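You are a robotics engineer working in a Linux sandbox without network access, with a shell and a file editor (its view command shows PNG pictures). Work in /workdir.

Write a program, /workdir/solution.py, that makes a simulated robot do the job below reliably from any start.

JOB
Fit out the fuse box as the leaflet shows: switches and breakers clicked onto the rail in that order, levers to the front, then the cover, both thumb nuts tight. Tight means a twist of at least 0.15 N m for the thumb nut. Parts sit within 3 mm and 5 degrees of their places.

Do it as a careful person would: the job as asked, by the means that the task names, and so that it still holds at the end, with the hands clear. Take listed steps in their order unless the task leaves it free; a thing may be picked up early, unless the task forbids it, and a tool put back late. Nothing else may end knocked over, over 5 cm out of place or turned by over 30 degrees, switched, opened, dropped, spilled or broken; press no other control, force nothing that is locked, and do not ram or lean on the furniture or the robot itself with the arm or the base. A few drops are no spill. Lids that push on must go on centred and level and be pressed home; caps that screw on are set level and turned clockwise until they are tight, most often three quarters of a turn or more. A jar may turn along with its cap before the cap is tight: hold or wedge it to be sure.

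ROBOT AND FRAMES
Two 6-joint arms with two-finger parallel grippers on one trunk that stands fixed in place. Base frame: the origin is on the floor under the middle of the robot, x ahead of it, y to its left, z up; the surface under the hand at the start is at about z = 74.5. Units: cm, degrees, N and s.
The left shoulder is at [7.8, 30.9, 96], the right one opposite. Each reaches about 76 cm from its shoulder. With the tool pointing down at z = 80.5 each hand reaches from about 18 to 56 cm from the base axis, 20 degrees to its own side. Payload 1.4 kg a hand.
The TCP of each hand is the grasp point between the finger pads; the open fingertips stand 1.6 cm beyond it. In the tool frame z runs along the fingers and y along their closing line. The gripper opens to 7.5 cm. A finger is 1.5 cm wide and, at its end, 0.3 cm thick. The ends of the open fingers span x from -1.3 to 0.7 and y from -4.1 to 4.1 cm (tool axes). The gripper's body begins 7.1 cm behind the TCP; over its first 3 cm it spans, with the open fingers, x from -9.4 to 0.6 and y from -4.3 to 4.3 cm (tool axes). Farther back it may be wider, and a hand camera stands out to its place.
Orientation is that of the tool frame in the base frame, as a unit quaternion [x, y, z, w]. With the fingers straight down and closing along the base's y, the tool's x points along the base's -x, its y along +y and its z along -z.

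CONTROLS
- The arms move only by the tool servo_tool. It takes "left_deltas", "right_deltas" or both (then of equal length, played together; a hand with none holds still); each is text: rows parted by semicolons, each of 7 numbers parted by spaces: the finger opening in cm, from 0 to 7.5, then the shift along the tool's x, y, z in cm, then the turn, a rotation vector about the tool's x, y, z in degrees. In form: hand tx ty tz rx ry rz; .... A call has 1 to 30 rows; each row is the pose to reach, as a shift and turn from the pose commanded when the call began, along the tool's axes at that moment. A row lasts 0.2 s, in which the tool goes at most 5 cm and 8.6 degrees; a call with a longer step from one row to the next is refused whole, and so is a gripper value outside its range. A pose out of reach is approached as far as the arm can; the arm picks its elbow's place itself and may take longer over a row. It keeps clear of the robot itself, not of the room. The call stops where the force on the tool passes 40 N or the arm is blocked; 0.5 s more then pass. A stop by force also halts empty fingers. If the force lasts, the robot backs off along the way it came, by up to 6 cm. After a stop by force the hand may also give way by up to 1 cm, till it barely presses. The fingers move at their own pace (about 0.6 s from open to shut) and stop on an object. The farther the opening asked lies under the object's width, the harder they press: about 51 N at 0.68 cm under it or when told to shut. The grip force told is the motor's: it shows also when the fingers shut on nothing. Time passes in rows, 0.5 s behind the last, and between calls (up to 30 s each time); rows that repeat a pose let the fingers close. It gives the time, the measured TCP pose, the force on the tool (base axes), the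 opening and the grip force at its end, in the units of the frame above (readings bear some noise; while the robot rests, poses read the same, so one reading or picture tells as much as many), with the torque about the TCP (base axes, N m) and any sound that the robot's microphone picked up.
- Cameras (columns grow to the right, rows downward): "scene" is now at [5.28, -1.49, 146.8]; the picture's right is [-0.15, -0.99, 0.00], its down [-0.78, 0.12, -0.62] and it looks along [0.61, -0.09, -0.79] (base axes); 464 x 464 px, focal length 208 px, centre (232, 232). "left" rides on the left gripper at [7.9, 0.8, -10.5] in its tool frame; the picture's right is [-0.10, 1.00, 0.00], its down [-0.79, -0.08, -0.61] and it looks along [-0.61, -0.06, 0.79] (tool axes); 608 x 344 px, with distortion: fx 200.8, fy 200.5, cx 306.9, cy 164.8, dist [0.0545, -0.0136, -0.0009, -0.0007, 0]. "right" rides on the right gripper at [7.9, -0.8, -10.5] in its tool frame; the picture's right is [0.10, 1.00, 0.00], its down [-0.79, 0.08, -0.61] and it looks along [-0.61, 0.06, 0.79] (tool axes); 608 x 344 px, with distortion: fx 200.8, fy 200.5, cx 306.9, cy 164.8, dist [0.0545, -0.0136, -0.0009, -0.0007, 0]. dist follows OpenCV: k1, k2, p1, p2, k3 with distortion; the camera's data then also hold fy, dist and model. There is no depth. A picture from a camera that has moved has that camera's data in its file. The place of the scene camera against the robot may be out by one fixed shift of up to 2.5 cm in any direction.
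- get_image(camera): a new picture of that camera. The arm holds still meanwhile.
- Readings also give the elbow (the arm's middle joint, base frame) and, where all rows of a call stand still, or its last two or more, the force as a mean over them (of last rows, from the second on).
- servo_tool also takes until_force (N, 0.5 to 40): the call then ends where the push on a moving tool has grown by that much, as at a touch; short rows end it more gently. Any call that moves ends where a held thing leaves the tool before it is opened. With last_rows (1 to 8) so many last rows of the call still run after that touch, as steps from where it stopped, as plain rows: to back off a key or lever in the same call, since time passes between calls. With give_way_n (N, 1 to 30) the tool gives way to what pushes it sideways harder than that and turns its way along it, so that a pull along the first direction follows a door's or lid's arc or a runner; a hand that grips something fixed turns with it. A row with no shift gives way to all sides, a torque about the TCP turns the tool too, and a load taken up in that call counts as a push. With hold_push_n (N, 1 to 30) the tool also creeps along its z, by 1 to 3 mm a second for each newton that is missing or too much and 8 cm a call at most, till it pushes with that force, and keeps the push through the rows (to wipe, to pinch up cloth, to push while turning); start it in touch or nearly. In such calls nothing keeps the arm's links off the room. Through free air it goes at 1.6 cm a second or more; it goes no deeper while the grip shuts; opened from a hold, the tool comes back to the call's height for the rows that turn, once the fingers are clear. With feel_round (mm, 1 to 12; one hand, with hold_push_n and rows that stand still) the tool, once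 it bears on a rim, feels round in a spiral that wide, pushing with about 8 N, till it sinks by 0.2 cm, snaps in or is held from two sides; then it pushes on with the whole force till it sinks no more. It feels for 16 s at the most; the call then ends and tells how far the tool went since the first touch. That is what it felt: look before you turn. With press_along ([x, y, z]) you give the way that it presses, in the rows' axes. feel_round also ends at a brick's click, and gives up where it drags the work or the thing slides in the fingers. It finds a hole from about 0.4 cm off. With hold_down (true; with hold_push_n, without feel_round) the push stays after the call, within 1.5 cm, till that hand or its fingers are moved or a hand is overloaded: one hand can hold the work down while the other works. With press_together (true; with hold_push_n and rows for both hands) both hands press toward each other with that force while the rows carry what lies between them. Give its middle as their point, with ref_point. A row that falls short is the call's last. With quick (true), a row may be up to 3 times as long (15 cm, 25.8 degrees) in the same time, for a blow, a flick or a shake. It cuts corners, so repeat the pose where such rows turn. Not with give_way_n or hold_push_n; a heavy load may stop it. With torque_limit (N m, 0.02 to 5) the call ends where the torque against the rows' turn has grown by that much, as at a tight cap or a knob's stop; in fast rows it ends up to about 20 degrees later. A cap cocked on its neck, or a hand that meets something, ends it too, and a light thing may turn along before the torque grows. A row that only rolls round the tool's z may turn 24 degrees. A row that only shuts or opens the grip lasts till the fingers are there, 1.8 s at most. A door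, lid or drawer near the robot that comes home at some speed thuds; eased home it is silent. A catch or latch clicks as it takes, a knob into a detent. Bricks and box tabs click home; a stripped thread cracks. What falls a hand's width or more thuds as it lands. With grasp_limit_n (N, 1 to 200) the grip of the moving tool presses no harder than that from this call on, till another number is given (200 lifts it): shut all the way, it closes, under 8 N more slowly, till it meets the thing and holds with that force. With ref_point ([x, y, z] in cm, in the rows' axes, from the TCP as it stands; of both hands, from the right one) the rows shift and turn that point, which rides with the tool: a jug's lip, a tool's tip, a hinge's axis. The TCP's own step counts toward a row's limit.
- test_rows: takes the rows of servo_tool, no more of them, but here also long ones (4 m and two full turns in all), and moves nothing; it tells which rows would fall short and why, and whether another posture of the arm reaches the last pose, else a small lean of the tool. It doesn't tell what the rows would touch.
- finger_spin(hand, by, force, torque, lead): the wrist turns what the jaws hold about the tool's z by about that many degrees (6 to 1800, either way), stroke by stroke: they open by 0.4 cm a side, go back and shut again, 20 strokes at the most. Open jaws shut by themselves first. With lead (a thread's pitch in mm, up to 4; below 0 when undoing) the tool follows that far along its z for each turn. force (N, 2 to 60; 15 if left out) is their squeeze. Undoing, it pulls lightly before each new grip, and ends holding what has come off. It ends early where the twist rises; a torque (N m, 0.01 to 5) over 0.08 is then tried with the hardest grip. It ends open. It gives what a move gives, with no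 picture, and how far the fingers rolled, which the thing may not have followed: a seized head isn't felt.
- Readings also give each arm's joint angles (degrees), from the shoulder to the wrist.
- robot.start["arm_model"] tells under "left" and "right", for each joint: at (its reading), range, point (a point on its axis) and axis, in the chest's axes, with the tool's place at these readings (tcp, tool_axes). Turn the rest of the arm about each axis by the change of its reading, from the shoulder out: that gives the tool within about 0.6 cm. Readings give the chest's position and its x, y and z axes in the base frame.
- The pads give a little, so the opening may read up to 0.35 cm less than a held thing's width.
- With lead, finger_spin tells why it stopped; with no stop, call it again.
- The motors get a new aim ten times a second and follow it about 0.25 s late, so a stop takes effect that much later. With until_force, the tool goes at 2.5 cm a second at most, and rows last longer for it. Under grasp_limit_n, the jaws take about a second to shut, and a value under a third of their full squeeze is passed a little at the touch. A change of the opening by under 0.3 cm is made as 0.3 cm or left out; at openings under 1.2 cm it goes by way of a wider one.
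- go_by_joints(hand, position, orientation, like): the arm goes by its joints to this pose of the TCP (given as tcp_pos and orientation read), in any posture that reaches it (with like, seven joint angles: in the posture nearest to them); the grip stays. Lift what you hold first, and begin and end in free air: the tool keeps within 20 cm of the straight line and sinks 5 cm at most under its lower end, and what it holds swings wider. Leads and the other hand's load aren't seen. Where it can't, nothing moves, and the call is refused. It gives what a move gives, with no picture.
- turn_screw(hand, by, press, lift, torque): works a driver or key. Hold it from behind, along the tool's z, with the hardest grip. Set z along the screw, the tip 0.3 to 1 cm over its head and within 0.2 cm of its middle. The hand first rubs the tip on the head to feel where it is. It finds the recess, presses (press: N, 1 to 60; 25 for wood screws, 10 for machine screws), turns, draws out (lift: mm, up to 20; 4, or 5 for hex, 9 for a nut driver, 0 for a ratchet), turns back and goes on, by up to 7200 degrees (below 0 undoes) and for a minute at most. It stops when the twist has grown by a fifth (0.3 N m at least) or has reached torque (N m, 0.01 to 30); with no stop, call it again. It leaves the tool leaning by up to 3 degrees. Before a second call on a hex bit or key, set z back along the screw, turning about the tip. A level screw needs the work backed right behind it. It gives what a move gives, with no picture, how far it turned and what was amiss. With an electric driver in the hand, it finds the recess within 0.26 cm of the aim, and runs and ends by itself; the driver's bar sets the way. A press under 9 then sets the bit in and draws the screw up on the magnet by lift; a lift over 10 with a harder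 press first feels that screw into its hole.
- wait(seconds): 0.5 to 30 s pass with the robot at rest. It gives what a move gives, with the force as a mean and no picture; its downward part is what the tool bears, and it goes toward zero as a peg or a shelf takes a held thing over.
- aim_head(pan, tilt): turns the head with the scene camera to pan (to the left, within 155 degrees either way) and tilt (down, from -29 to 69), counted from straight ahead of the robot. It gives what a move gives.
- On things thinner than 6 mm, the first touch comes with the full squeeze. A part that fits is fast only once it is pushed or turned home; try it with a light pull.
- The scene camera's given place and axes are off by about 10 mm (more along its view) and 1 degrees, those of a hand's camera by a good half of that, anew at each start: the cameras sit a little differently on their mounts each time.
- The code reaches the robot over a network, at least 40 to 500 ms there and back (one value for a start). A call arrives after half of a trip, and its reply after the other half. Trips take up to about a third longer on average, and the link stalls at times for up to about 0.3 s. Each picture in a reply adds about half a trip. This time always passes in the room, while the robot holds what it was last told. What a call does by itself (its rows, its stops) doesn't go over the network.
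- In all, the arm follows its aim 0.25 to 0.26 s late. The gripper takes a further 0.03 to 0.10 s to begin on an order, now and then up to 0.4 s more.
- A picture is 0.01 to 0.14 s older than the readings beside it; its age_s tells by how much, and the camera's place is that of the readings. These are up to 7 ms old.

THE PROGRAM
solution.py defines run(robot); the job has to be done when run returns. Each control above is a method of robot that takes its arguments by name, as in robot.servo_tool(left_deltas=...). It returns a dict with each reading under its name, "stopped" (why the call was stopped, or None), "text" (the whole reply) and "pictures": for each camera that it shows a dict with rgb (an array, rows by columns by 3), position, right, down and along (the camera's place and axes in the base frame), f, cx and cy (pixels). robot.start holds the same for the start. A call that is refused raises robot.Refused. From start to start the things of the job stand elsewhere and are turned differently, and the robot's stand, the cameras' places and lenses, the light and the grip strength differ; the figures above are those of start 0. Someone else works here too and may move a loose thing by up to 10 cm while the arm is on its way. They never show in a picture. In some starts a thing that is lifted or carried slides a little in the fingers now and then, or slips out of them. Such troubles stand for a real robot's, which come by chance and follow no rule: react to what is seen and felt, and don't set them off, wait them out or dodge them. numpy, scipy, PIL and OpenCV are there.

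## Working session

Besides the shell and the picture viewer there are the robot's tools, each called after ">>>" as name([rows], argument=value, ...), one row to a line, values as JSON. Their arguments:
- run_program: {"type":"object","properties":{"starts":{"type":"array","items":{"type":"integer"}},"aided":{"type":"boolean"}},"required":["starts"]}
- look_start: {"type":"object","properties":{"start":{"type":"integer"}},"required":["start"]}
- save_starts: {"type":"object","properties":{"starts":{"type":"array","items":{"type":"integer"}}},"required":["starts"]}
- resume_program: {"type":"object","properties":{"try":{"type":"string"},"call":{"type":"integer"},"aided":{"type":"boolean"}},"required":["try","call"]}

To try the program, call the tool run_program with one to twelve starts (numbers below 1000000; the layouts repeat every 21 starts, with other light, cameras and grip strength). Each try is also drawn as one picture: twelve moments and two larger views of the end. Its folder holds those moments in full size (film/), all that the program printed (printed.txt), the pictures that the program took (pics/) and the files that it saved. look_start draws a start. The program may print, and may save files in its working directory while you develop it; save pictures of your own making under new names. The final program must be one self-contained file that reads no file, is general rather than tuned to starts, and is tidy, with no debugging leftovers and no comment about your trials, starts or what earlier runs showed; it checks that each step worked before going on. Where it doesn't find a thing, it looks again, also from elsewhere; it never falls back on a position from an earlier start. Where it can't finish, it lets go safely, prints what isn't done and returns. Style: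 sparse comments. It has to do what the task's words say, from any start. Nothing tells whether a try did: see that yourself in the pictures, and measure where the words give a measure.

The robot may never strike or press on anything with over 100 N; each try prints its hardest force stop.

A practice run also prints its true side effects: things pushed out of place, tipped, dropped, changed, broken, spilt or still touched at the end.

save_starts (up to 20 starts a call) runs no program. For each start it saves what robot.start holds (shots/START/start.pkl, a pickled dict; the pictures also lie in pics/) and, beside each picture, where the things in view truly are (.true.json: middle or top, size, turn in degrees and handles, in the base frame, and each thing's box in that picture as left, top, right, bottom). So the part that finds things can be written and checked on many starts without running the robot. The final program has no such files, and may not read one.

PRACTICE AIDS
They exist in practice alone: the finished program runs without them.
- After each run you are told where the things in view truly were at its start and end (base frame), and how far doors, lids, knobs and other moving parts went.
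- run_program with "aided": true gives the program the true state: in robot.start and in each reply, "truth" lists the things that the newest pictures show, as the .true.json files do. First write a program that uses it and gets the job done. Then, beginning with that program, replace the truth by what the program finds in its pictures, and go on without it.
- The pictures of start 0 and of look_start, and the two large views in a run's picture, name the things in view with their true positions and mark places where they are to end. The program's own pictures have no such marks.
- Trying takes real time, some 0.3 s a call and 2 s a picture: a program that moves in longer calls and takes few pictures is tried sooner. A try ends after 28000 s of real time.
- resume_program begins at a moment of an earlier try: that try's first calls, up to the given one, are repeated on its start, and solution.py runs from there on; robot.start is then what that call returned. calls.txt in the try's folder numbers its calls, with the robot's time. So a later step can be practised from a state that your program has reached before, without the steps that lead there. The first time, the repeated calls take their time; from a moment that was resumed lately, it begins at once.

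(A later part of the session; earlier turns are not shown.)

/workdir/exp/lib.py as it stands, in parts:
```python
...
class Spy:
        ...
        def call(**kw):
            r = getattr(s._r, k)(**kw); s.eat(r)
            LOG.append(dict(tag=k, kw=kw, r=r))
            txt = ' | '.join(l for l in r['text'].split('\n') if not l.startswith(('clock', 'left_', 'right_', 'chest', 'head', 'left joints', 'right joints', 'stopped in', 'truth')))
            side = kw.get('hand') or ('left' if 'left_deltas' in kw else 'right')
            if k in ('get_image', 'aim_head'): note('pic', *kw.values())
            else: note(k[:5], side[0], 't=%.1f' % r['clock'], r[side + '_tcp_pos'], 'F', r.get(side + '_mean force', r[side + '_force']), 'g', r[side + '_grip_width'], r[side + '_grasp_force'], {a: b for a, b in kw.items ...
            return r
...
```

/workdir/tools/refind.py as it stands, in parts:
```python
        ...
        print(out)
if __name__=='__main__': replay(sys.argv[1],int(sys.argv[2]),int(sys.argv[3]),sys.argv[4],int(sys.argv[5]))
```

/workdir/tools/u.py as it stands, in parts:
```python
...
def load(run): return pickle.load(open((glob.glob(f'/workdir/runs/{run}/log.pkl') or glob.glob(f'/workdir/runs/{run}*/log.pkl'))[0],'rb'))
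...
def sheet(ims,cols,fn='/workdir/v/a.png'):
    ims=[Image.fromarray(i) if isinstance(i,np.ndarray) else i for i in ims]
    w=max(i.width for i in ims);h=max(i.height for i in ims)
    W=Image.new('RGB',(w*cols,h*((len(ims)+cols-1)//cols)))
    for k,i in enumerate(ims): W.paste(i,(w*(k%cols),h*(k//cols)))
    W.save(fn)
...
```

```bash
cd /workdir && cat src/[a-z]_*.py | cmp - solution.py && echo same; cp solution.py v/solution_023.py; ls runs/023_start42 | head; ls runs/023_start42/pics | wc -l; cut -c1-160 runs/023_start42/calls.txt | sed -n 1,12p; cat tools/o.py; cat tools/off.py
```

```text
same
calls.txt
film
film.png
pics
printed.txt
solution.py
340
1 1.9 s servo_tool
2 3.1 s servo_tool
3 4.3 s servo_tool
4 5.2 s servo_tool
5 6.5 s aim_head
6 6.7 s get_image
7 21.6 s servo_tool
8 21.8 s get_image
9 23.5 s wait
10 23.7 s get_image
11 30.5 s servo_tool
12 30.7 s get_image
# overlay: o.py run scale cols n...
import sys;sys.path.insert(0,'/workdir/tools')
from u import *
exec(''.join(open(f).read() for f in sorted(glob.glob('/workdir/src/[a-e]_*.py'))))
d=load(sys.argv[1])['log'];sc=float(sys.argv[2]);ims=[]
for n in sys.argv[4:]:
    crop=(60,0,560,260);raw=n.endswith('r');n=n.rstrip('r')
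    if ':' in n: n,c=n.split(':');crop=tuple(map(int,c.split(',')))
    e=d[int(n)-1];cam,p=next(iter(e['r']['pictures'].items()));v=View(p)
    if cam=='scene' and crop==(60,0,560,260): crop=(0,100,464,360)
    im=cv2.resize((255*np.clip(v.image/255,0,1)**.8).astype(np.uint8),None,fx=sc,fy=sc,interpolation=cv2.INTER_CUBIC)
    for name,T,pts,hits,sure in ([] if raw else e.get('fits',[])):
        for (x,y),h,s in zip((v.pixels(pts)+.5)*sc-.5,hits,sure):
            if abs(x)<1e4 and abs(y)<1e4: cv2.circle(im,(int(x*16),int(y*16)),12,((0,255,0) if s else (0,200,255)) if h else ((255,0,0) if s else (255,0,255)),-1,cv2.LINE_AA,4)
    im=np.ascontiguousarray(im[int(crop[1]*sc):int(crop[3]*sc),int(crop[0]*sc):int(crop[2]*sc)][::(1 if cam=='scene' else -1),::(1 if cam=='scene' else -1)])
    cv2.putText(im,n,(3,12),0,.45,(255,255,0));ims.append(im)
sheet(ims,int(sys.argv[3]))
exec(open('/workdir/tools/s.py').read())
import time
class R0:
    Refused=KeyError
    def __init__(s,start): s.start=start
def bench_at(run,n):
    d=load(run);b=Job(R0(d['start']))
    e=next(e for e in d['log'][:n][::-1] if 'world' in e)
    todo=list(b.things)
    for name,T in e['world']:
        t=next(t for t in todo if t.name==name);todo.remove(t);b.put(t,T,spreads(.3,.3,.03,.1,.1,1))
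    return b,d
def chain(p):
    out=[]
    for s,h in p.cheapest():
        arm,g=p.holds[h];T=p.poses[s]@g.T
        out.append(f'{arm.side[0]} w{g.width:.1f} at {np.round(T[:3,3])} z{np.round(T[:3,2],1)} m{arm.links.margin(T):.1f} c{p.costs[s,h]:.1f}')
    return ' > '.join(out)
def dress(b):
    for t in b.breakers+[b.cover]: b.fasten(t)
class P(Plan):
    def __init__(s,*a):
        s.ok=False
        try: super().__init__(*a);s.ok=True
        except Setback as e: s.err=e
def goals(b,t): return [b.goal(t) @ spin(Z, yaw) for yaw in range(0, 360, 15 if t in b.nuts else 360)]
```

```bash
cd /workdir && cat src/h_see.py src/k_handle.py
```

```text
# ---------------------------------------------------------------- looking

GOOD_FIT = 0.6
FLAT_SLACKS = spreads(0.08, 0.08, 0, 0, 0, 0.25), spreads(0.9, 0.9, 0, 0, 0, 3)
LOOSE_SLACKS = spreads(0.1, 0.1, 0.02, 0.1, 0.1, 0.6), spreads(0.6, 0.6, 0.3, 4, 4, 6)
HELD_SLACKS = spreads(0.15, 0.02, 0.15, 0.3, 1.5, 0.3), spreads(0.6, 0.05, 0.6, 3, 10, 3), spreads(1, 0.05, 1, 1, 25, 1)


class Bench:
    """The things on the table, as far as they have been seen."""

    def __init__(self, robot):
        self.robot, self.belief, self.doubted, self.mishaps = robot, Belief(), [], []
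        self.pans = itertools.cycle((0, -20, 20))
        self.arms = self.left, self.right = [Arm(robot, side, self.belief) for side in ("left", "right")]
        self.box = Thing("fuse box", box_shape(), weight=10)
        self.rack, self.tray = Thing("breaker board", breaker_board_shape()), Thing("cover board", cover_board_shape())
        self.cover = Thing("cover", cover_shape(), cover_grips(), 1.2, "red", (-3.19, slot_y("red"), PLATE), 1.5)
        fallen = [spin(axis, 90) for axis in (X, -X, Y, -Y)] + [spin(Y, tilt) for tilt in (-137, 139, 165)]
        self.breakers = [Thing(name + " part", breaker_shape(name), breaker_grips(WIDTHS[name]), 0.6 * WIDTHS[name], name,
                               (-1.1, 0, 6.9), turns=fallen) for name in LEAFLET_ORDER]
        self.nuts = [Thing("thumb nut", nut_shape(), nut_grips(), 0, "black", (0, 0, 1.8), 2.4,
                           [spin(Y, tilt) for tilt in (85, 108, 180)]) for _ in range(2)]
        self.things = [self.box, self.cover, self.rack, self.tray] + self.breakers + self.nuts
        self.fixtures = [(Shape([((-20, 16), span(45), (80, 90), DARK), ((-20, 10), span(8), (90, 150), DARK)]), np.eye(4))]

    def put(self, thing, T, cov, holder=None):
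        thing.T, thing.holder = T, holder
        thing.last_seen = np.minimum(thing.middle, (np.inf, np.inf, TABLE_Z + 5))
        self.belief.reset(thing, cov)

    def known(self, *but):
        return [thing for thing in self.things if thing.T is not None and thing not in but]

    def bodies(self, camera, but):
        return [(thing.shape, camera @ thing.place) for thing in self.known(but)]

    def picture(self, arm):
        for _ in range(5):
            picture = self.robot.get_image(camera=arm.side)["pictures"][arm.side]
            if apart(camera_pose(picture) @ arm.camera.nominal, arm.read)[1] < 0.33:
                break
            arm.note(self.robot.wait(seconds=1))  # the arm still swings
        if not arm.held and arm.width > 4 and len(arm.camera.samples) < 4:
            arm.camera.calibrate(picture, arm.width)
        return arm.camera.view(picture, arm.width)

    def track(self, arm, view, thing, found=None):
        """Finds a thing near where it should be; a good fit goes into the belief."""
        camera = arm.camera.tool @ inv(arm.tool)
        expected = camera @ thing.place
        if thing.holder:
            rows = self.belief.slopes((thing, both(arm.camera.tool[:3, :3])))
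            slacks, about = HELD_SLACKS, lever(thing.T[:3, 3] - PAD)
        else:
            moved = lever(thing.T[:3, 3] - arm.tool[:3, 3]) @ arm.slopes(arm.read)
            rows = both(camera[:3, :3]) @ self.belief.slopes((thing, np.eye(6)), (arm, -moved))
            slacks, about = LOOSE_SLACKS if thing.grips else FLAT_SLACKS, lever(thing.T[:3, 3] - thing.middle)
        others = self.bodies(camera, thing)
        own, best, to_beat = rows[:, thing.slot] @ about, None, GOOD_FIT
        for slack in slacks:
            cov = rows @ self.belief.cov @ rows.T + own @ slack @ own.T + MODEL_ERROR
            prior = np.linalg.inv(cov)
            T = search(view, thing.shape, expected, np.linalg.cholesky(cov), others)[1] if found is None else found
            fit = Fit(view, thing.shape, T, others, prior, expected)
            credit = 0.1 * (found is None and slack is slacks[0] and fit.surprise < 5)
            if fit.quality + credit > to_beat and fit.surprise < 45:
                best, to_beat = (fit, slack), max(fit.quality, GOOD_FIT)
            if to_beat > 0.78 or fit.count < 12:
                break
            to_beat += 0.2 if best and thing.holder and thing in self.nuts else 0.07
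        if best:
            fit, slack = best
            self.belief.fade(thing.slot, 1, about @ slack @ about.T)
            self.belief.update(rows, fit.pull(expected), fit.information)
        return best is not None

    def look(self, arm, *things):
        """Those of the things that a new picture shows where they should be."""
        view = self.picture(arm)
        return [thing for thing in things if thing.T is not None and self.track(arm, view, thing)]

    def landmarks(self, point):
        return [thing for thing in self.known() if not thing.grips and np.linalg.norm(thing.middle - point) < 25]

    def check(self, arm, *things):
        """Looks at things that have to be seen, with the landmarks round them."""
        around = [thing for thing in self.landmarks(arm.tool[:3, 3]) if thing not in things]
        seen = self.look(arm, *sorted(around + list(things), key=lambda thing: (not thing.holder, bool(thing.grips))))
        self.doubted = [thing for thing in things if thing not in seen]
        if self.doubted:
            raise Setback(f"the {self.doubted[0].name} is not where it should be")


# ---------------------------------------------------------------- taking and leaving things

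OVERRUN = 1.8  # the soft arm springs on by this much once the box slides


class Handler(Finder):
    def pick(self, thing, arm, grip, opening):
        def tool(height):
            return shift(*min(height, 1) * wide) @ raised(thing.T @ grip.taking, height)

        planned = thing.T @ grip.taking
        # On their way to the nose of a breaker that lies, the fingers keep wide of its shoulders.
        wide = 0.6 * thing.T[:3, 2] * (1, 1, 0) * (grip.width == 2 * HALF_NOSE and tilt_of(thing.T) > 45)
        depth = max((carry(thing.T, thing.shape.skin) - carry(planned, FINGERTIP[0])) @ way_in(planned))
        depth = float(np.clip(depth, 1.5, 4))
        self.travel(arm, tool(depth + 3), opening)
        self.check(arm, thing)
        if np.any(np.greater(apart(planned, tool(0)), (1.5, 8))):
            raise Setback(f"the {thing.name} has moved")
        arm.settle(tool(depth), within=0.2, tries=2)
        self.check(arm, thing)
        for height in (depth - 0.3, 1)[:1 + wide.any()]:
            arm.move(tool(height))
        trim = arm.trim
        if arm.settle(tool(0), within=0.15, tries=1) > 0.35:
            arm.trim = trim  # a finger rests on something
            if arm.settle(tool(0), tries=0) > 0.9:
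                raise Setback(f"the fingers did not get round the {thing.name}")
        arm.fingers(0)
        if abs(arm.width - grip.width) > 0.75:
            raise Setback(f"the fingers missed the {thing.name}")
        self.hold(arm, thing, grip)
        arm.move(shift(z=2.5) @ arm.tool, pace=0.7)

    def hold(self, arm, thing, grip):
        """From here on the part rides with the tool, squared up by the pads."""
        T = inv(arm.tool) @ thing.T
        pad = T @ grip.T @ shift(*PAD)
        T = shift(y=-pad[1, 3]) @ spin(np.cross(pad[:3, 1], Y), 1 / DEG, pad[:3, 3]) @ T
        about = lever(T[:3, 3] - PAD)
        self.put(thing, T, about @ spreads(0.15, 0.05, 0.2, 1 + apart(grip.T, grip.taking)[1] / 2, 2, 1) @ about.T, arm)
        arm.held, thing.grip = thing, grip

    def release(self, arm, play=0.7):
        thing, tool = arm.held, arm.tool
        arm.held = None
        self.put(thing, thing.place, spreads(0.2, 0.2, 0.2, 1.5, 1.5, 1.5))
        arm.move(tool)
        arm.fingers(min(arm.width + 2 * play, 7.5))
        arm.move(raised(tool, 2), arm.links.leaned(raised(tool, 4.5)), pace=1)

    def set_down(self, thing, rest):
        arm = thing.holder
        self.travel(arm, shift(z=3) @ rest @ inv(thing.T))
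        self.look(arm, thing, *self.landmarks(rest[:3, 3]))
        arm.settle(shift(z=1) @ rest @ inv(thing.T), within=0.25, tries=1)
        arm.move(rest @ inv(thing.T), force=-2 * Z, pace=0.5, rest=1)
        self.release(arm, 1)
        if self.look(arm, thing):
            self.level(thing)

    def withdraw(self, arm):
        """Eases off, lets go of anything that isn't a part, and rises."""
        if arm.dropped:
            self.put(arm.held, arm.held.place, spreads(2, 2, 2, 20, 20, 20))
            arm.held = None
        tool = arm.links.leaned(arm.tool, 0)
        if not arm.held:
            arm.move(tool, rest=2, opening=min(arm.width + 1.4, 7.5))
        if tool[2, 3] < TABLE_Z + 14:
            arm.move(*(arm.links.leaned(raised(tool, height), 0.3) for height in (2, 4.5)), pace=1)

    def strokes(self, thing, flat):
        """Free ways to shift a part with the shut fingertips, on it if it is flat, else behind it; the best first."""
        def handiness(step):
            end = (thing.middle + step)[:2]
            out = min(np.linalg.norm(end - arm.links.base[:2]) for arm in self.arms)
            return self.room(np.array([(*end, TABLE_Z + z) for z in (1, 6)]), 9, thing).min() - 0.03 * (out - 33) ** 2

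        skin = carry(thing.T, thing.shape.skin)
        steps = [carry(spin(Z, heading), length * X) for heading in range(0, 360, 20) for length in (4, 10)]
        for step in sorted(steps, key=handiness, reverse=True):
            if min(self.room(skin + 0.5 * Z + share * step, 1, thing).min() for share in (0.5, 1)) < 0:
                continue
            way = unit(step)
            half = max((skin - thing.middle) @ way)
            touch = thing.middle - (half + 1.5) * way + (np.ptp(skin[:, 2]) / 2 - 2) * Z
            if flat:
                touch = thing.middle + 0.3 * half * way + 5 * Z
                touch -= min(thing.shape.cast(carry(inv(thing.T), touch), -thing.T[2:3, :3])[0][0], 6) * Z
            for yaw, arm in itertools.product((0, 45, -45, 90, -90), self.arms):
                first = shift(*touch + 1.6 * Z) @ spin(Y, np.clip(3 * (26 - touch[0]), 0, 25)) @ pointing(yaw)
                tools = np.array([arm.links.leaned(shift(*share * step) @ first) for share in np.linspace(0, 1, 5)])
                tools = shift(*touch - min(carry(tools[0], FINGERTIP), key=lambda tip: tip[2])) @ tools
                room = self.clearance([shift(z=4) @ tools[0], *tools], 0, [thing])
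                if arm.links.margin(tools).min() > 0.8 and room > 0.1:
                    yield arm, tools, step

    def rake(self, thing):
        flat = thing not in self.nuts and np.ptp(carry(thing.T, thing.shape.skin)[:, 2]) < 4.5
        for arm, tools, step in itertools.islice(self.strokes(thing, flat), 1):
            self.travel(arm, shift(z=5) @ tools[0], 0)
            self.look(arm, *self.landmarks(thing.middle), thing)
            arm.settle(shift(z=0.7) @ tools[0], within=0.2, tries=1)
            thing.last_seen = thing.last_seen + step
            arm.move(*tools, force=flat * (3 * unit(step) - 5 * Z), pace=0.6, rest=1)

    def shove(self, arm, begin, end, at=None):
        """Takes the box along on the table, leaning into it as hard as its friction asks."""
        way = unit(end[:3, 3] - begin[:3, 3])
        force = 0.65 * self.box.weight
        with contextlib.suppress(Setback):
            arm.push(begin, [2 * way, 0.8 * force * way], pace=0.8)
            for _ in range(4):
                arm.move(end, force=force * way, at=at, pace=1, rest=1)
                short = (end[:3, 3] - arm.tool[:3, 3]) @ way
                if short < 1.2:
                    break
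                force += min(0.7 * short, 4)
        moved = (arm.tool[:3, 3] - begin[:3, 3]) * (1, 1, 0)
        self.put(self.box, shift(*moved) @ self.box.T, spreads(1, 1, 0.02, 0.05, 0.05, 4))
        last = shift(*moved) @ pose(end[:3, :3], begin[:3, 3])
        arm.move(last, pace=2)
        return last

    def reach_box(self, touches, goal, opening, back=np.eye(4)):
        """Brings the arm that reaches best to one of these tool poses in the box's frame."""
        def reserve(choice):
            return min(*choice[0].links.margin(np.array([self.box.T, goal]) @ choice[1]), 2.5)

        arm, touch = max(((arm, touch) for touch in touches for arm in self.arms), key=reserve)
        self.travel(arm, shift(z=5) @ back @ self.box.T @ touch, opening)
        self.check(arm, self.box)
        if arm.settle(back @ self.box.T @ touch, tries=0) > 1.2:
            raise Setback("the hand did not get to the box's wall")
        return arm, touch

    def drag_box(self, place):
        """Drags the open box by its front wall."""
        touches = [shift(-7.35, 0, RIM - 0.3) @ pointing(yaw, lean) for lean in (0, 12, 24) for yaw in (90, -90)]
        arm, touch = self.reach_box(touches, shift(*place), 3)
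        arm.fingers(0)
        last = self.shove(arm, self.box.T @ touch, shift(*place) @ touch, place + RIM * Z)
        arm.fingers(3)
        arm.move(shift(z=4) @ last)

    def push_box(self, yaw, distance):
        """Pushes the box along yaw with shut fingers, off its middle if it has to be squared."""
        way = carry(spin(Z, yaw), X)
        aside = np.clip(yaw_of(self.box.T) * DEG * (200 / distance + 5), -4, 4)
        spot = spin(Z, yaw) @ shift(-abs(way @ (7.5, 13.5, 0)) - 0.9, aside, 5.6)
        touches = [spot @ spin(Y, -20) @ pointing(turn) for turn in (90, -90)]
        onward, back = shift(*(distance - OVERRUN) * way), shift(*-1.6 * way)
        arm, touch = self.reach_box(touches, onward @ self.box.T, 0, back)
        arm.move(back @ self.shove(arm, self.box.T @ touch, onward @ self.box.T @ touch))
```

View /workdir/runs/023_start42/film.png

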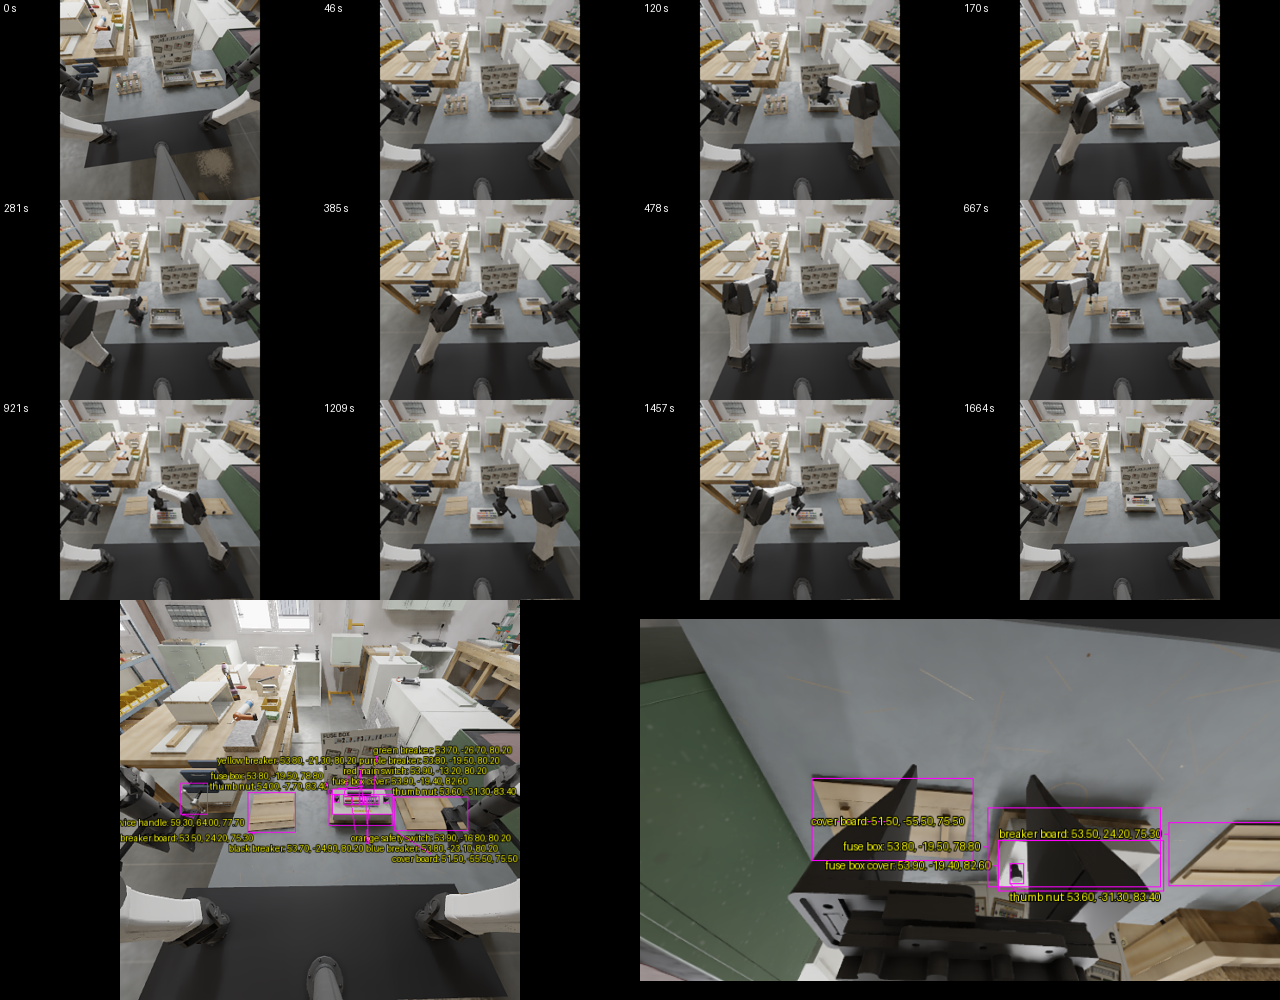

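```bash
cd /workdir && awk '$2>440 && $2<720' runs/023_start42/calls.txt | awk '{printf "%s:%s:%s ", $1,$2,substr($4,1,3)}'; echo; ls runs/023_start42/pics | grep png | sed -n 40,95p | tr '\n' ' '; cat runs/023_start42/pics/$(ls runs/023_start42/pics | grep json | sed -n 50p); cat tools/u.py; cat tools/s.py
```

```text
209:440.7:ser 210:442.0:ser 211:443.7:ser 212:443.8:get 213:444.8:get 214:447.3:ser 215:451.6:ser 216:452.7:ser 217:453.1:get 218:454.8:ser 219:455.9:ser 220:457.0:ser 221:458.0:ser 222:458.2:get 223:460.1:ser 224:461.2:ser 225:462.4:ser 226:464.5:ser 227:464.6:get 228:467.4:ser 229:469.2:ser 230:470.1:ser 231:471.3:ser 232:473.0:ser 233:477.8:ser 234:477.9:get 235:479.6:ser 236:481.2:ser 237:483.7:ser 238:483.9:get 239:489.4:ser 240:489.6:get 241:499.6:ser 242:499.7:get 243:501.4:ser 244:502.4:ser 245:502.6:get 246:504.3:ser 247:506.0:ser 248:508.7:ser 249:508.8:get 250:519.1:ser 251:519.2:get 252:523.7:ser 253:524.8:ser 254:525.0:get 255:526.9:ser 256:528.0:ser 257:529.0:ser 258:529.1:get 259:530.8:ser 260:532.5:ser 261:535.0:ser 262:535.2:get 263:540.6:ser 264:540.8:get 265:551.4:ser 266:551.6:get 267:553.2:ser 268:554.3:ser 269:554.5:get 270:556.2:ser 271:557.9:ser 272:560.4:ser 273:560.5:get 274:568.7:ser 275:568.9:get 276:578.5:ser 277:579.6:ser 278:579.8:get 279:581.4:ser 280:582.5:ser 281:583.6:ser 282:583.7:get 283:585.5:ser 284:587.1:ser 285:589.6:ser 286:589.8:get 287:595.2:ser 288:595.3:get 289:607.8:ser 290:607.9:get 291:609.6:ser 292:610.7:ser 293:610.9:get 294:612.6:ser 295:614.4:ser 296:616.9:ser 297:617.0:get 298:622.8:ser 299:622.9:get 300:632.3:ser 301:633.4:ser 302:633.5:get 303:635.4:ser 304:636.5:ser 305:637.6:ser 306:637.7:get 307:639.4:ser 308:641.2:ser 309:642.2:ser 310:644.7:ser 311:644.9:get 312:651.9:ser 313:652.2:get 314:662.3:ser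 315:662.4:get 316:664.1:ser 317:665.1:ser 318:665.2:get 319:667.0:ser 320:668.7:ser 321:671.2:ser 322:671.3:get 323:678.2:ser 324:678.4:get 325:688.9:ser 326:690.0:ser 327:690.2:get 328:691.9:ser 329:692.9:ser 330:693.1:get 331:694.4:ser 332:695.8:ser 333:697.0:ser 334:698.7:ser 335:698.9:get 336:702.5:ser 337:705.8:ser 338:708.5:ser 339:708.6:get 340:710.4:ser 341:711.4:ser 342:712.9:ser 343:713.8:ser 344:715.0:ser 345:716.7:ser 346:716.9:get 
157_left.png 161_left.png 169_left.png 173_left.png 176_left.png 182_left.png 183_left.png 187_left.png 190_left.png 197_left.png 205_left.png 208_left.png 214_left.png 215_left.png 219_left.png 223_left.png 227_left.png 235_left.png 238_left.png 243_left.png 244_left.png 249_left.png 254_left.png 259_left.png 267_left.png 271_left.png 273_left.png 275_left.png 278_left.png 283_left.png 285_left.png 288_left.png 292_left.png 297_left.png 299_left.png 301_left.png 304_left.png 308_left.png 311_left.png 314_left.png 318_left.png 322_left.png 325_left.png 327_left.png 330_left.png 334_left.png 336_left.png 340_left.png 344_left.png 349_left.png 351_left.png 353_left.png 356_left.png 361_left.png 363_left.png 366_left.png {"position": [47.14, 30.36, 95.61], "right": [0.9979, 0.0551, 0.0328], "down": [0.0097, -0.635, 0.7724], "along": [0.0634, -0.7705, -0.6343], "f": 200.8, "cx": 306.9, "cy": 164.8, "fy": 200.5, "dist": [0.0545, -0.0136, -0.0009, -0.0007, 0], "model": "radial", "age_s": 0.027}import pickle,glob,numpy as np,cv2
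from PIL import Image,ImageDraw
np.set_printoptions(precision=2,suppress=True,linewidth=200)
def load(run): return pickle.load(open((glob.glob(f'/workdir/runs/{run}/log.pkl') or glob.glob(f'/workdir/runs/{run}*/log.pkl'))[0],'rb'))
def pics(d):
    out=[];last=d['start']
    for i,e in enumerate(d['log']):
        if 'clock' in e['r']: last=e['r']
        for cam,p in e['r'].get('pictures',{}).items(): out.append(dict(i=i+1,tag=e['tag'],cam=cam,p=p,rd=last,truth=e['r'].get('truth')))
    return out
def sheet(ims,cols,fn='/workdir/v/a.png'):
    ims=[Image.fromarray(i) if isinstance(i,np.ndarray) else i for i in ims]
    w=max(i.width for i in ims);h=max(i.height for i in ims)
    W=Image.new('RGB',(w*cols,h*((len(ims)+cols-1)//cols)))
    for k,i in enumerate(ims): W.paste(i,(w*(k%cols),h*(k//cols)))
    W.save(fn)
def zoom(rgb,box,sc,gamma=1,ticks=20):
    x0,y0,x1,y1=box
    a=(255*(rgb[y0:y1,x0:x1]/255.)**gamma).astype(np.uint8)
    im=Image.fromarray(a).resize((int((x1-x0)*sc),int((y1-y0)*sc)),Image.BICUBIC);D=ImageDraw.Draw(im)
    if ticks:
        for x in range(-(-x0//ticks)*ticks,x1,ticks):
            D.text(((x-x0+.5)*sc+2,0),str(x),fill='yellow')
            for y in range(-(-y0//ticks)*ticks,y1,ticks):
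                u,v=(x-x0+.5)*sc,(y-y0+.5)*sc;D.ellipse((u-1,v-1,u+1,v+1),fill='red')
        for y in range(-(-y0//ticks)*ticks,y1,ticks): D.text((0,(y-y0+.5)*sc),str(y),fill='yellow')
    return im
import sys;sys.path.insert(0,'/workdir/tools')
from u import *
exec(''.join(open(f).read() for f in sorted(glob.glob('/workdir/src/[a-z]_*.py'))))
def ori(x, y, z, yaw=0, lean=0, roll=0): return shift(x, y, z) @ pointing(yaw, lean) @ spin(X, -roll)
def show(T): return np.r_[T[:3, 3], rotvec(T[:3, :3]) / DEG]
def showgap(a, b): g = gap(a, b); return np.r_[g[:3], g[3:] / DEG]
K={'left':Linkage((6,30,96)),'right':Linkage((6,-30,96))}
```

```bash
cd /workdir && sed -n 62,220p src/d_view.py; cat exp/lib.py exp/e7.py
```

```text
    def rays(self, pixels):
        pixels = np.asarray(pixels, float)
        return np.concatenate([(pixels - self.centre) / self.f, np.ones(pixels.shape[:-1] + (1,))], -1)

    def shows(self, pixels):
        h, w = self.free.shape
        u, v = np.clip(np.rint(pixels), 0, (w - 1, h - 1)).astype(int).T
        return self.free[v, u].T > 0

    def hide(self, points, margin):
        hull = cv2.convexHull(np.rint(np.clip(self.pixels(points), -3000, 3000)).astype(np.int32))
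        cv2.fillConvexPoly(self.free, hull, 0)
        cv2.polylines(self.free, [hull], True, 0, 2 * margin)

    def sample(self, pixels, image=None):
        grid = pixels.reshape(len(pixels), -1, 2).astype(np.float32)
        found = cv2.remap(self.image if image is None else image, grid, None, cv2.INTER_LINEAR,
                          borderMode=cv2.BORDER_REPLICATE)
        return found.reshape(pixels.shape[:-1] + (-1,))

    def across(self, points, directions):
        """Pixels of edge points and the edges' normals in the picture."""
        at = self.pixels(points)
        along = unit(self.pixels(points + 0.01 * directions) - at)
        return at, along[:, ::-1] * (-1, 1)

    def find_edges(self, at, normal, step, reach):
        """Offset and strength of the best edge on each normal; step is the expected change of colour, or 0."""
        offsets = np.arange(-np.ceil(reach) - 1.5, np.ceil(reach) + 1.6, 0.5)
        along = normal[:, ::-1] * (1, -1)
        grid = (at[:, None, None] + offsets[:, None, None] * normal[:, None, None]
                + np.array([[-1.3], [0], [1.3]]) * along[:, None, None])
        profile = self.sample(grid).mean(2) @ OPPONENT
        change = (profile[:, 4:] - profile[:, :-4] + profile[:, 3:-1] - profile[:, 1:-3]) / 1.5
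        known = np.abs(step).any(1)
        strength = np.where(known[:, None], np.einsum("nsc,nc->ns", change, step), np.linalg.norm(change, axis=2))
        left, mid, right = strength[:, :-2], strength[:, 1:-1], strength[:, 2:]
        offsets = offsets[3:-3]
        merit = np.where((mid >= left) & (mid > right) & (mid > 0), np.sqrt(np.abs(mid)), 0)
        merit = merit * np.exp(-0.5 * (offsets / reach) ** 2)
        each, best = np.arange(len(at)), merit.argmax(1)
        left, mid, right = left[each, best], mid[each, best], right[each, best]
        fine = np.clip(0.25 * (right - left) / np.maximum(2 * mid - left - right, 1e-6), -0.25, 0.25)
        return offsets[best] + fine, np.where(merit[each, best] > 0, mid, 0)

    def slopes(self, points, normal, origin):
        """How edge points move along their normals per shift and turn about origin (camera axes)."""
        g = np.c_[normal, -(normal * points[:, :2]).sum(1) / points[:, 2]] * self.f / points[:, 2:]
        return np.c_[g, np.cross(points - origin, g)]


OPPONENT = np.array([[1 / 3, 1 / 3, 1 / 3], [0.7, -0.7, 0], [0.45, 0.45, -0.9]], np.float32).T


class Outline:
    """The edges that a shape at pose T (camera frame) shows among other bodies."""

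    def __init__(self, view, shape, T, others=()):
        marks = shape.marks_from(inv(T)[:3, 3])
        points = carry(T, shape.points(marks))
        keep = (points[:, 2] > 3) & view.shows(view.pixels(points))
        keep &= np.linalg.norm(np.cross(unit(points), marks[:, 4:] @ T[:3, :3].T), axis=1) > 0.25
        marks, points = marks[keep], points[keep]
        bodies, favour = [(shape, T)] + list(others), 2 * (1 - shape.coarseness)
        keep = cast_all(bodies, points / points[:, 2:], favour)[0] > points[:, 2] - 0.06
        marks, points = marks[keep], points[keep]
        at, normal = view.across(points, marks[:, 4:] @ T[:3, :3].T)
        (d0, c0, n0), (d1, c1, n1) = (cast_all(bodies, view.rays(at + k * normal), favour) for k in (-0.9, 0.9))
        step = (c1 - c0) @ OPPONENT
        sure = (np.abs(step[:, 0]) > 62) | (np.linalg.norm(step[:, 1:], axis=1) > 25)
        step[:, 0] *= np.where(np.abs(step[:, 0]) > 66, 1, 0.4)
        keep = (np.abs(step[:, 0]) > 5) | sure | (np.abs((n0 * n1).sum(1)) < 0.7) | (np.abs(d0 - d1) > 0.9)
        keep &= np.minimum(d0, d1) > points[:, 2] - 1.2
        self.marks, self.sure = marks[keep], sure[keep]
        self.worth = np.where(sure, 1, np.where(np.maximum(c0, c1).max(1) > 60, 0.5, 0.1))[keep]
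        self.points, self.directions = shape.points(self.marks), self.marks[:, 4:]
        self.step = (unit(step) * sure[:, None])[keep]

    def match(self, view, T, reach):
        """Slopes, offsets and weights of the edges found near this outline at pose T."""
        points = carry(T, self.points)
        if not len(points):
            return np.zeros((0, 6)), np.zeros(0), np.zeros(0)
        at, normal = view.across(points, self.directions @ T[:3, :3].T)
        offset, strength = view.find_edges(at, normal, self.step, reach)
        weight = np.clip((strength - 3.5) / 14, 0, 1) * self.worth * view.shows(at)
        return view.slopes(points, normal, T[:3, 3]), offset, weight

    def scores(self, view, turns, places, blur):
        """How well each of many poses agrees with the blurred picture."""
        some = np.flatnonzero(self.sure) if blur > 1.5 and self.sure.sum() > 20 else np.flatnonzero(self.worth >= self.worth.max() / 2)
        some = some[np.linspace(0, len(some) - 1, min(len(some), 100 if blur > 2 else 300)).astype(int)]
        points = self.points[some] @ turns.transpose(0, 2, 1) + places[:, None]
        at = view.pixels(points)
        along = unit(view.pixels(points + 0.01 * self.directions[some] @ turns.transpose(0, 2, 1)) - at)
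        across, down = (view.sample(at, image) for image in view.gradients(blur))
        change = along[..., :1] * down - along[..., 1:] * across
        stray = along[..., :1] * across + along[..., 1:] * down
        square = (change ** 2) @ np.ones(3)
        size = np.sqrt(square + stray ** 2 @ np.full(3, 2.0)) + 1e-6
        agree = np.einsum("pnc,nc->pn", change, self.step[some])
        agree = np.where(self.sure[some], agree * np.abs(agree), 0.35 * square)
        return (agree / size / (size + 12) * view.shows(at)).mean(1)


def robust(offset, scale):
    return np.clip(1 - (offset / scale) ** 2, 0, 1) ** 2


def search(view, shape, T, spread, others=(), blurs=(5, 3.5, 2.5, 1.8, 1.2, 0.9), count=500):
    """Score and pose of the best match near T; spread maps unit noise to steps in camera axes."""
    outline = Outline(view, shape, T, others)
    if len(outline.points) < 10:
        return -1, T
    random = np.random.default_rng(0)
    kept, width = np.zeros((1, spread.shape[1])), 1.0
    for k, blur in enumerate(np.maximum(np.multiply(blurs, shape.coarseness), 0.9)):
        n = count * (4 if k == 0 else 1)
        tries = kept[random.integers(len(kept), size=n)] + width * random.normal(size=(n, kept.shape[1]))
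        tries = np.vstack([kept, tries])
        steps = tries @ spread.T
        score = outline.scores(view, Rotation.from_rotvec(steps[:, 3:]).as_matrix() @ T[:3, :3],
                               T[:3, 3] + steps[:, :3], blur)
        score -= 0.001 * (tries ** 2).sum(1)
        kept, width = tries[np.argsort(-score)[:4 + count // 30]], width * (0.4 if k == 0 else 0.62)
    return score.max(), nudged(T, spread @ kept[0])


class Fit:
    """A shape's pose in the camera, refined on the picture's edges; prior is an information matrix."""

    def __init__(self, view, shape, T, others=(), prior=None, expected=None, reaches=(4, 3, 2, 1.5)):
        prior = np.diag([0.3] * 3 + [30] * 3) if prior is None else prior
        expected = T if expected is None else expected
        for k, reach in enumerate(reaches):
            if k in (0, len(reaches) - 2):
                outline = Outline(view, shape, T, others)
            slopes, offset, weight = outline.match(view, T, reach := max(1.5, reach * shape.coarseness))
            step, pull = np.zeros(6), prior @ gap(T, expected)
            for scale in (2, 1.4, 1, 0.8):
                w = weight * robust(offset - slopes @ step, scale * reach)
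                self.information = (slopes.T * w) @ slopes
                step = np.linalg.solve(self.information + prior, (slopes.T * w) @ offset + pull)
            T = nudged(T, step)
        self.T, self.outline, self.surprise = T, outline, gap(expected, T) @ prior @ gap(expected, T)
        self.rest = (slopes.T * w) @ (offset - slopes @ step)
        self.hits = (np.abs(offset - slopes @ step) < 0.9) & (weight > 0.1)
        self.count = outline.worth.sum()
        self.quality = outline.worth @ self.hits / max(self.count, min(30, 150 * shape.spacing))
        sharpness = outline.scores(view, T[None, :3, :3], T[None, :3, 3], 0.9)[0] if self.count else 0
        self.merit = self.quality ** 2 * (max(sharpness, 0) * self.count) ** 0.3

    def pull(self, expected):
        """The edges' pull on a pose, to go with the information matrix."""
        return self.information @ gap(expected, self.T) + self.rest


import pickle, time, traceback
np.set_printoptions(precision=2, suppress=True, linewidth=200)
LOG, NOTES = [], []
def note(*a):
    NOTES.append(f'[{len(LOG)}] ' + ' '.join(str(np.round(x, 2)) if isinstance(x, (float, np.floating)) else str(x) for x in a))
def show(T): return np.r_[T[:3, 3], rotvec(T[:3, :3]) / DEG]
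def showgap(a, b): g = gap(a, b); return np.r_[g[:3], g[3:] / DEG]
def ori(x, y, z, yaw=0, lean=0, roll=0): return shift(x, y, z) @ pointing(yaw, lean) @ spin(X, -roll)
class Spy:
    def __init__(s, robot): s._r = robot; s.start = robot.start; s.Refused = robot.Refused; s.truth = {}; s.eat(robot.start)
    def eat(s, r):
        n = 0
        for t in r.get('truth') or []:
            k = t['name']
            if k == 'thumb nut': k += str(n); n += 1
            s.truth[k] = t
    def __getattr__(s, k):
        def call(**kw):
            r = getattr(s._r, k)(**kw); s.eat(r)
            LOG.append(dict(tag=k, kw=kw, r=r))
            txt = ' | '.join(l for l in r['text'].split('\n') if not l.startswith(('clock', 'left_', 'right_', 'chest', 'head', 'left joints', 'right joints', 'stopped in', 'truth')))
            side = kw.get('hand') or ('left' if 'left_deltas' in kw else 'right')
            if k in ('get_image', 'aim_head'): note('pic', *kw.values())
            else: note(k[:5], side[0], 't=%.1f' % r['clock'], r[side + '_tcp_pos'], 'F', r.get(side + '_mean force', r[side + '_force']), 'g', r[side + '_grip_width'], r[side + '_grasp_force'], {a: b for a, b in kw.items() if 'deltas' not in a} or '', r['stopped'] or '', txt[:300])
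            return r
        return call
def true_pose(robot, name):
    for k, t in robot.truth.items():
        if k == name or k.split()[0] + ' part' == name or (name == 'cover' and k == 'fuse box cover'):
            if name == 'cover' and k == 'cover board': continue
            return standing(t['centre'][0], t['centre'][1], t['foot_top_z'][0], t['yaw'] + 90)
FITS = []
_fit = Fit.__init__
def fit_init(self, view, shape, T, others=(), prior=None, expected=None, *a, **k):
    _fit(self, view, shape, T, others, prior, expected, *a, **k)
    s = gap(expected, self.T) if expected is not None else None
    self.chi = s @ prior @ s if s is not None else 0; FITS.append(self)
Fit.__init__ = fit_init
_track = Bench.track
def track(self, arm, view, thing, *a, **k):
    t0 = time.process_time(); before = inv(arm.tool) @ thing.place; FITS.clear()
    ok = _track(self, arm, view, thing, *a, **k)
    fit = max(FITS, key=lambda f: f.quality)
    LOG[-1].setdefault('fits', []).append((thing.name, fit.T, carry(fit.T, fit.outline.points), fit.hits, fit.outline.sure))
    LOG[-1].update(mount=arm.camera.tool, tool=arm.tool, read=arm.read, width=arm.width, world=[(t.name, t.place) for t in self.known()])
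    note('   fit' if ok else '   NOFIT', thing.name, *['q%.2f/%d/x%d' % (f.quality, f.count, f.chi) for f in FITS], 'at', show(thing.place), 'chg', showgap(before, inv(arm.tool) @ thing.place), '%.1fs' % (time.process_time() - t0))
    return ok
Bench.track = track
_play = Arm.play
def play(self, *a, **k):
    try: return _play(self, *a, **k)
    finally: LOG[-1].update(cmd=self.command, read=self.read, side=self.side)
Arm.play = play
_plan = Plan.__init__
def plan(self, bench, thing, *a, **k):
    t0 = time.process_time(); _plan(self, bench, thing, *a, **k)
    out = []
    for s, h in self.cheapest():
        arm, g = self.holds[h]; T = self.poses[s] @ g.T
        out.append(f'{arm.side[0]} w{g.width:.1f} at {np.round(T[:3, 3])} z{np.round(T[:3, 2], 1)} m{arm.links.margin(T):.1f} c{self.costs[s, h]:.1f}')
    note('PLAN', thing.name, ' > '.join(out), len(self.openings), '%.1fs' % (time.process_time() - t0))
Plan.__init__ = plan
_sb = Setback.__init__
def sb(self, *a): _sb(self, *a); note('SETBACK', *a)
Setback.__init__ = sb
def run(robot):
    try: main(Spy(robot))
    except Exception: note(traceback.format_exc()); print(traceback.format_exc()[-900:])
    finally:
        pickle.dump(dict(start=robot.start, log=LOG), open('log.pkl', 'wb')); open('notes.txt', 'w').write('\n'.join(NOTES))
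def seed(b, robot):
    for t in b.things:
        T = true_pose(robot, t.name + (str(b.nuts.index(t)) if t in b.nuts else ''))
        if T is not None: b.put(t, T, spreads(.3, .3, .03, .1, .1, 1))
def mv(x=0, y=0, z=0): return np.array([x, y, z, 0, 0, 0.])
def tru(robot, name):
    B = true_pose(robot, 'fuse box')
    if B is None: return ''
    for k, t in robot.truth.items():
        if k == name or k.split()[0] + ' part' == name or (name == 'cover' and k == 'fuse box cover'):
            return f"TRUE {carry(inv(B), t['centre'])} yaw {t['yaw'] - robot.truth['fuse box']['yaw']} tilt {t['tilt']} box {B[:2, 3]} {yaw_of(B):.0f}"
_ranked = Finder.ranked
def ranked(self, thing, poses, sights):
    r = _ranked(self, thing, poses, sights)
    note('   RANK', thing.name, len(poses), *[f'{carry(T, thing.shape.middle).round(1)} t{tilt_of(T):.0f} y{yaw_of(T):.0f} {v.round(1)};' for T, v in r[:3]], 'cpu %.0f' % time.process_time())
    return r
Finder.ranked = ranked
def make(robot, tries=5):
    b = Job(robot); _check = b.check
    def check(arm, *things):
        try: _check(arm, *things)
        finally:
            t = arm.held or things[0]
            if t.grips and b.box.T is not None: note('REL', t.name, show(b.offset(t)), *([tru(robot, 'thumb nut%d' % k) for k in (0, 1)] if t in b.nuts else [tru(robot, t.name)]))
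            elif not t.grips: note('BOX', show(t.T), tru(robot, 'fuse box'))
    b.check = check
    _p = b.persist
    def persist(step, thing): note('STEP', step.__name__, thing.name); return _p(step, thing, tries)
    b.persist = persist
    return b
def main(robot):
    b = make(robot, 8); b.work(); print(len(LOG), 'calls', 'cpu %.0f' % time.process_time(), 'MB', __import__('resource').getrusage(0).ru_maxrss // 1024)
```

```bash
cd /workdir && cat > tools/rawp.py <<'EOF'
# rawp.py run scale cols call... : pictures of a clean run, by call number
import sys;sys.path.insert(0,'/workdir/tools')
from u import *
import os,json
def index(run):
    calls=[l.split() for l in open(f'/workdir/runs/{run}/calls.txt')]
    files=sorted((f for f in glob.glob(f'/workdir/runs/{run}/pics/*.png') if not os.path.basename(f).startswith('000')),key=lambda f:int(os.path.basename(f).split('_')[0]))
    gets=[int(c[0]) for c in calls if c[3]=='get_image']
    assert len(gets)==len(files),(len(gets),len(files))
    return dict(zip(gets,files))
def picture(f):
    p=json.load(open(f[:-3]+'json'));p['rgb']=np.array(Image.open(f).convert('RGB'));return p
if __name__=='__main__':
    ix=index(sys.argv[1]);sc=float(sys.argv[2]);ims=[]
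    for n in sys.argv[4:]:
        im=np.array(Image.open(ix[int(n)]).convert('RGB'))[0:260,110:510][::-1,::-1]
        im=cv2.resize(im,None,fx=sc,fy=sc,interpolation=cv2.INTER_CUBIC);cv2.putText(im,n,(3,12),0,.45,(255,255,0));ims.append(im)
    sheet(ims,int(sys.argv[3]))
EOF
python3 tools/rawp.py 023_start42 1 3 217 222 227 234 238 242 245 249 254 258 330 335
```

```text
(no output)
```

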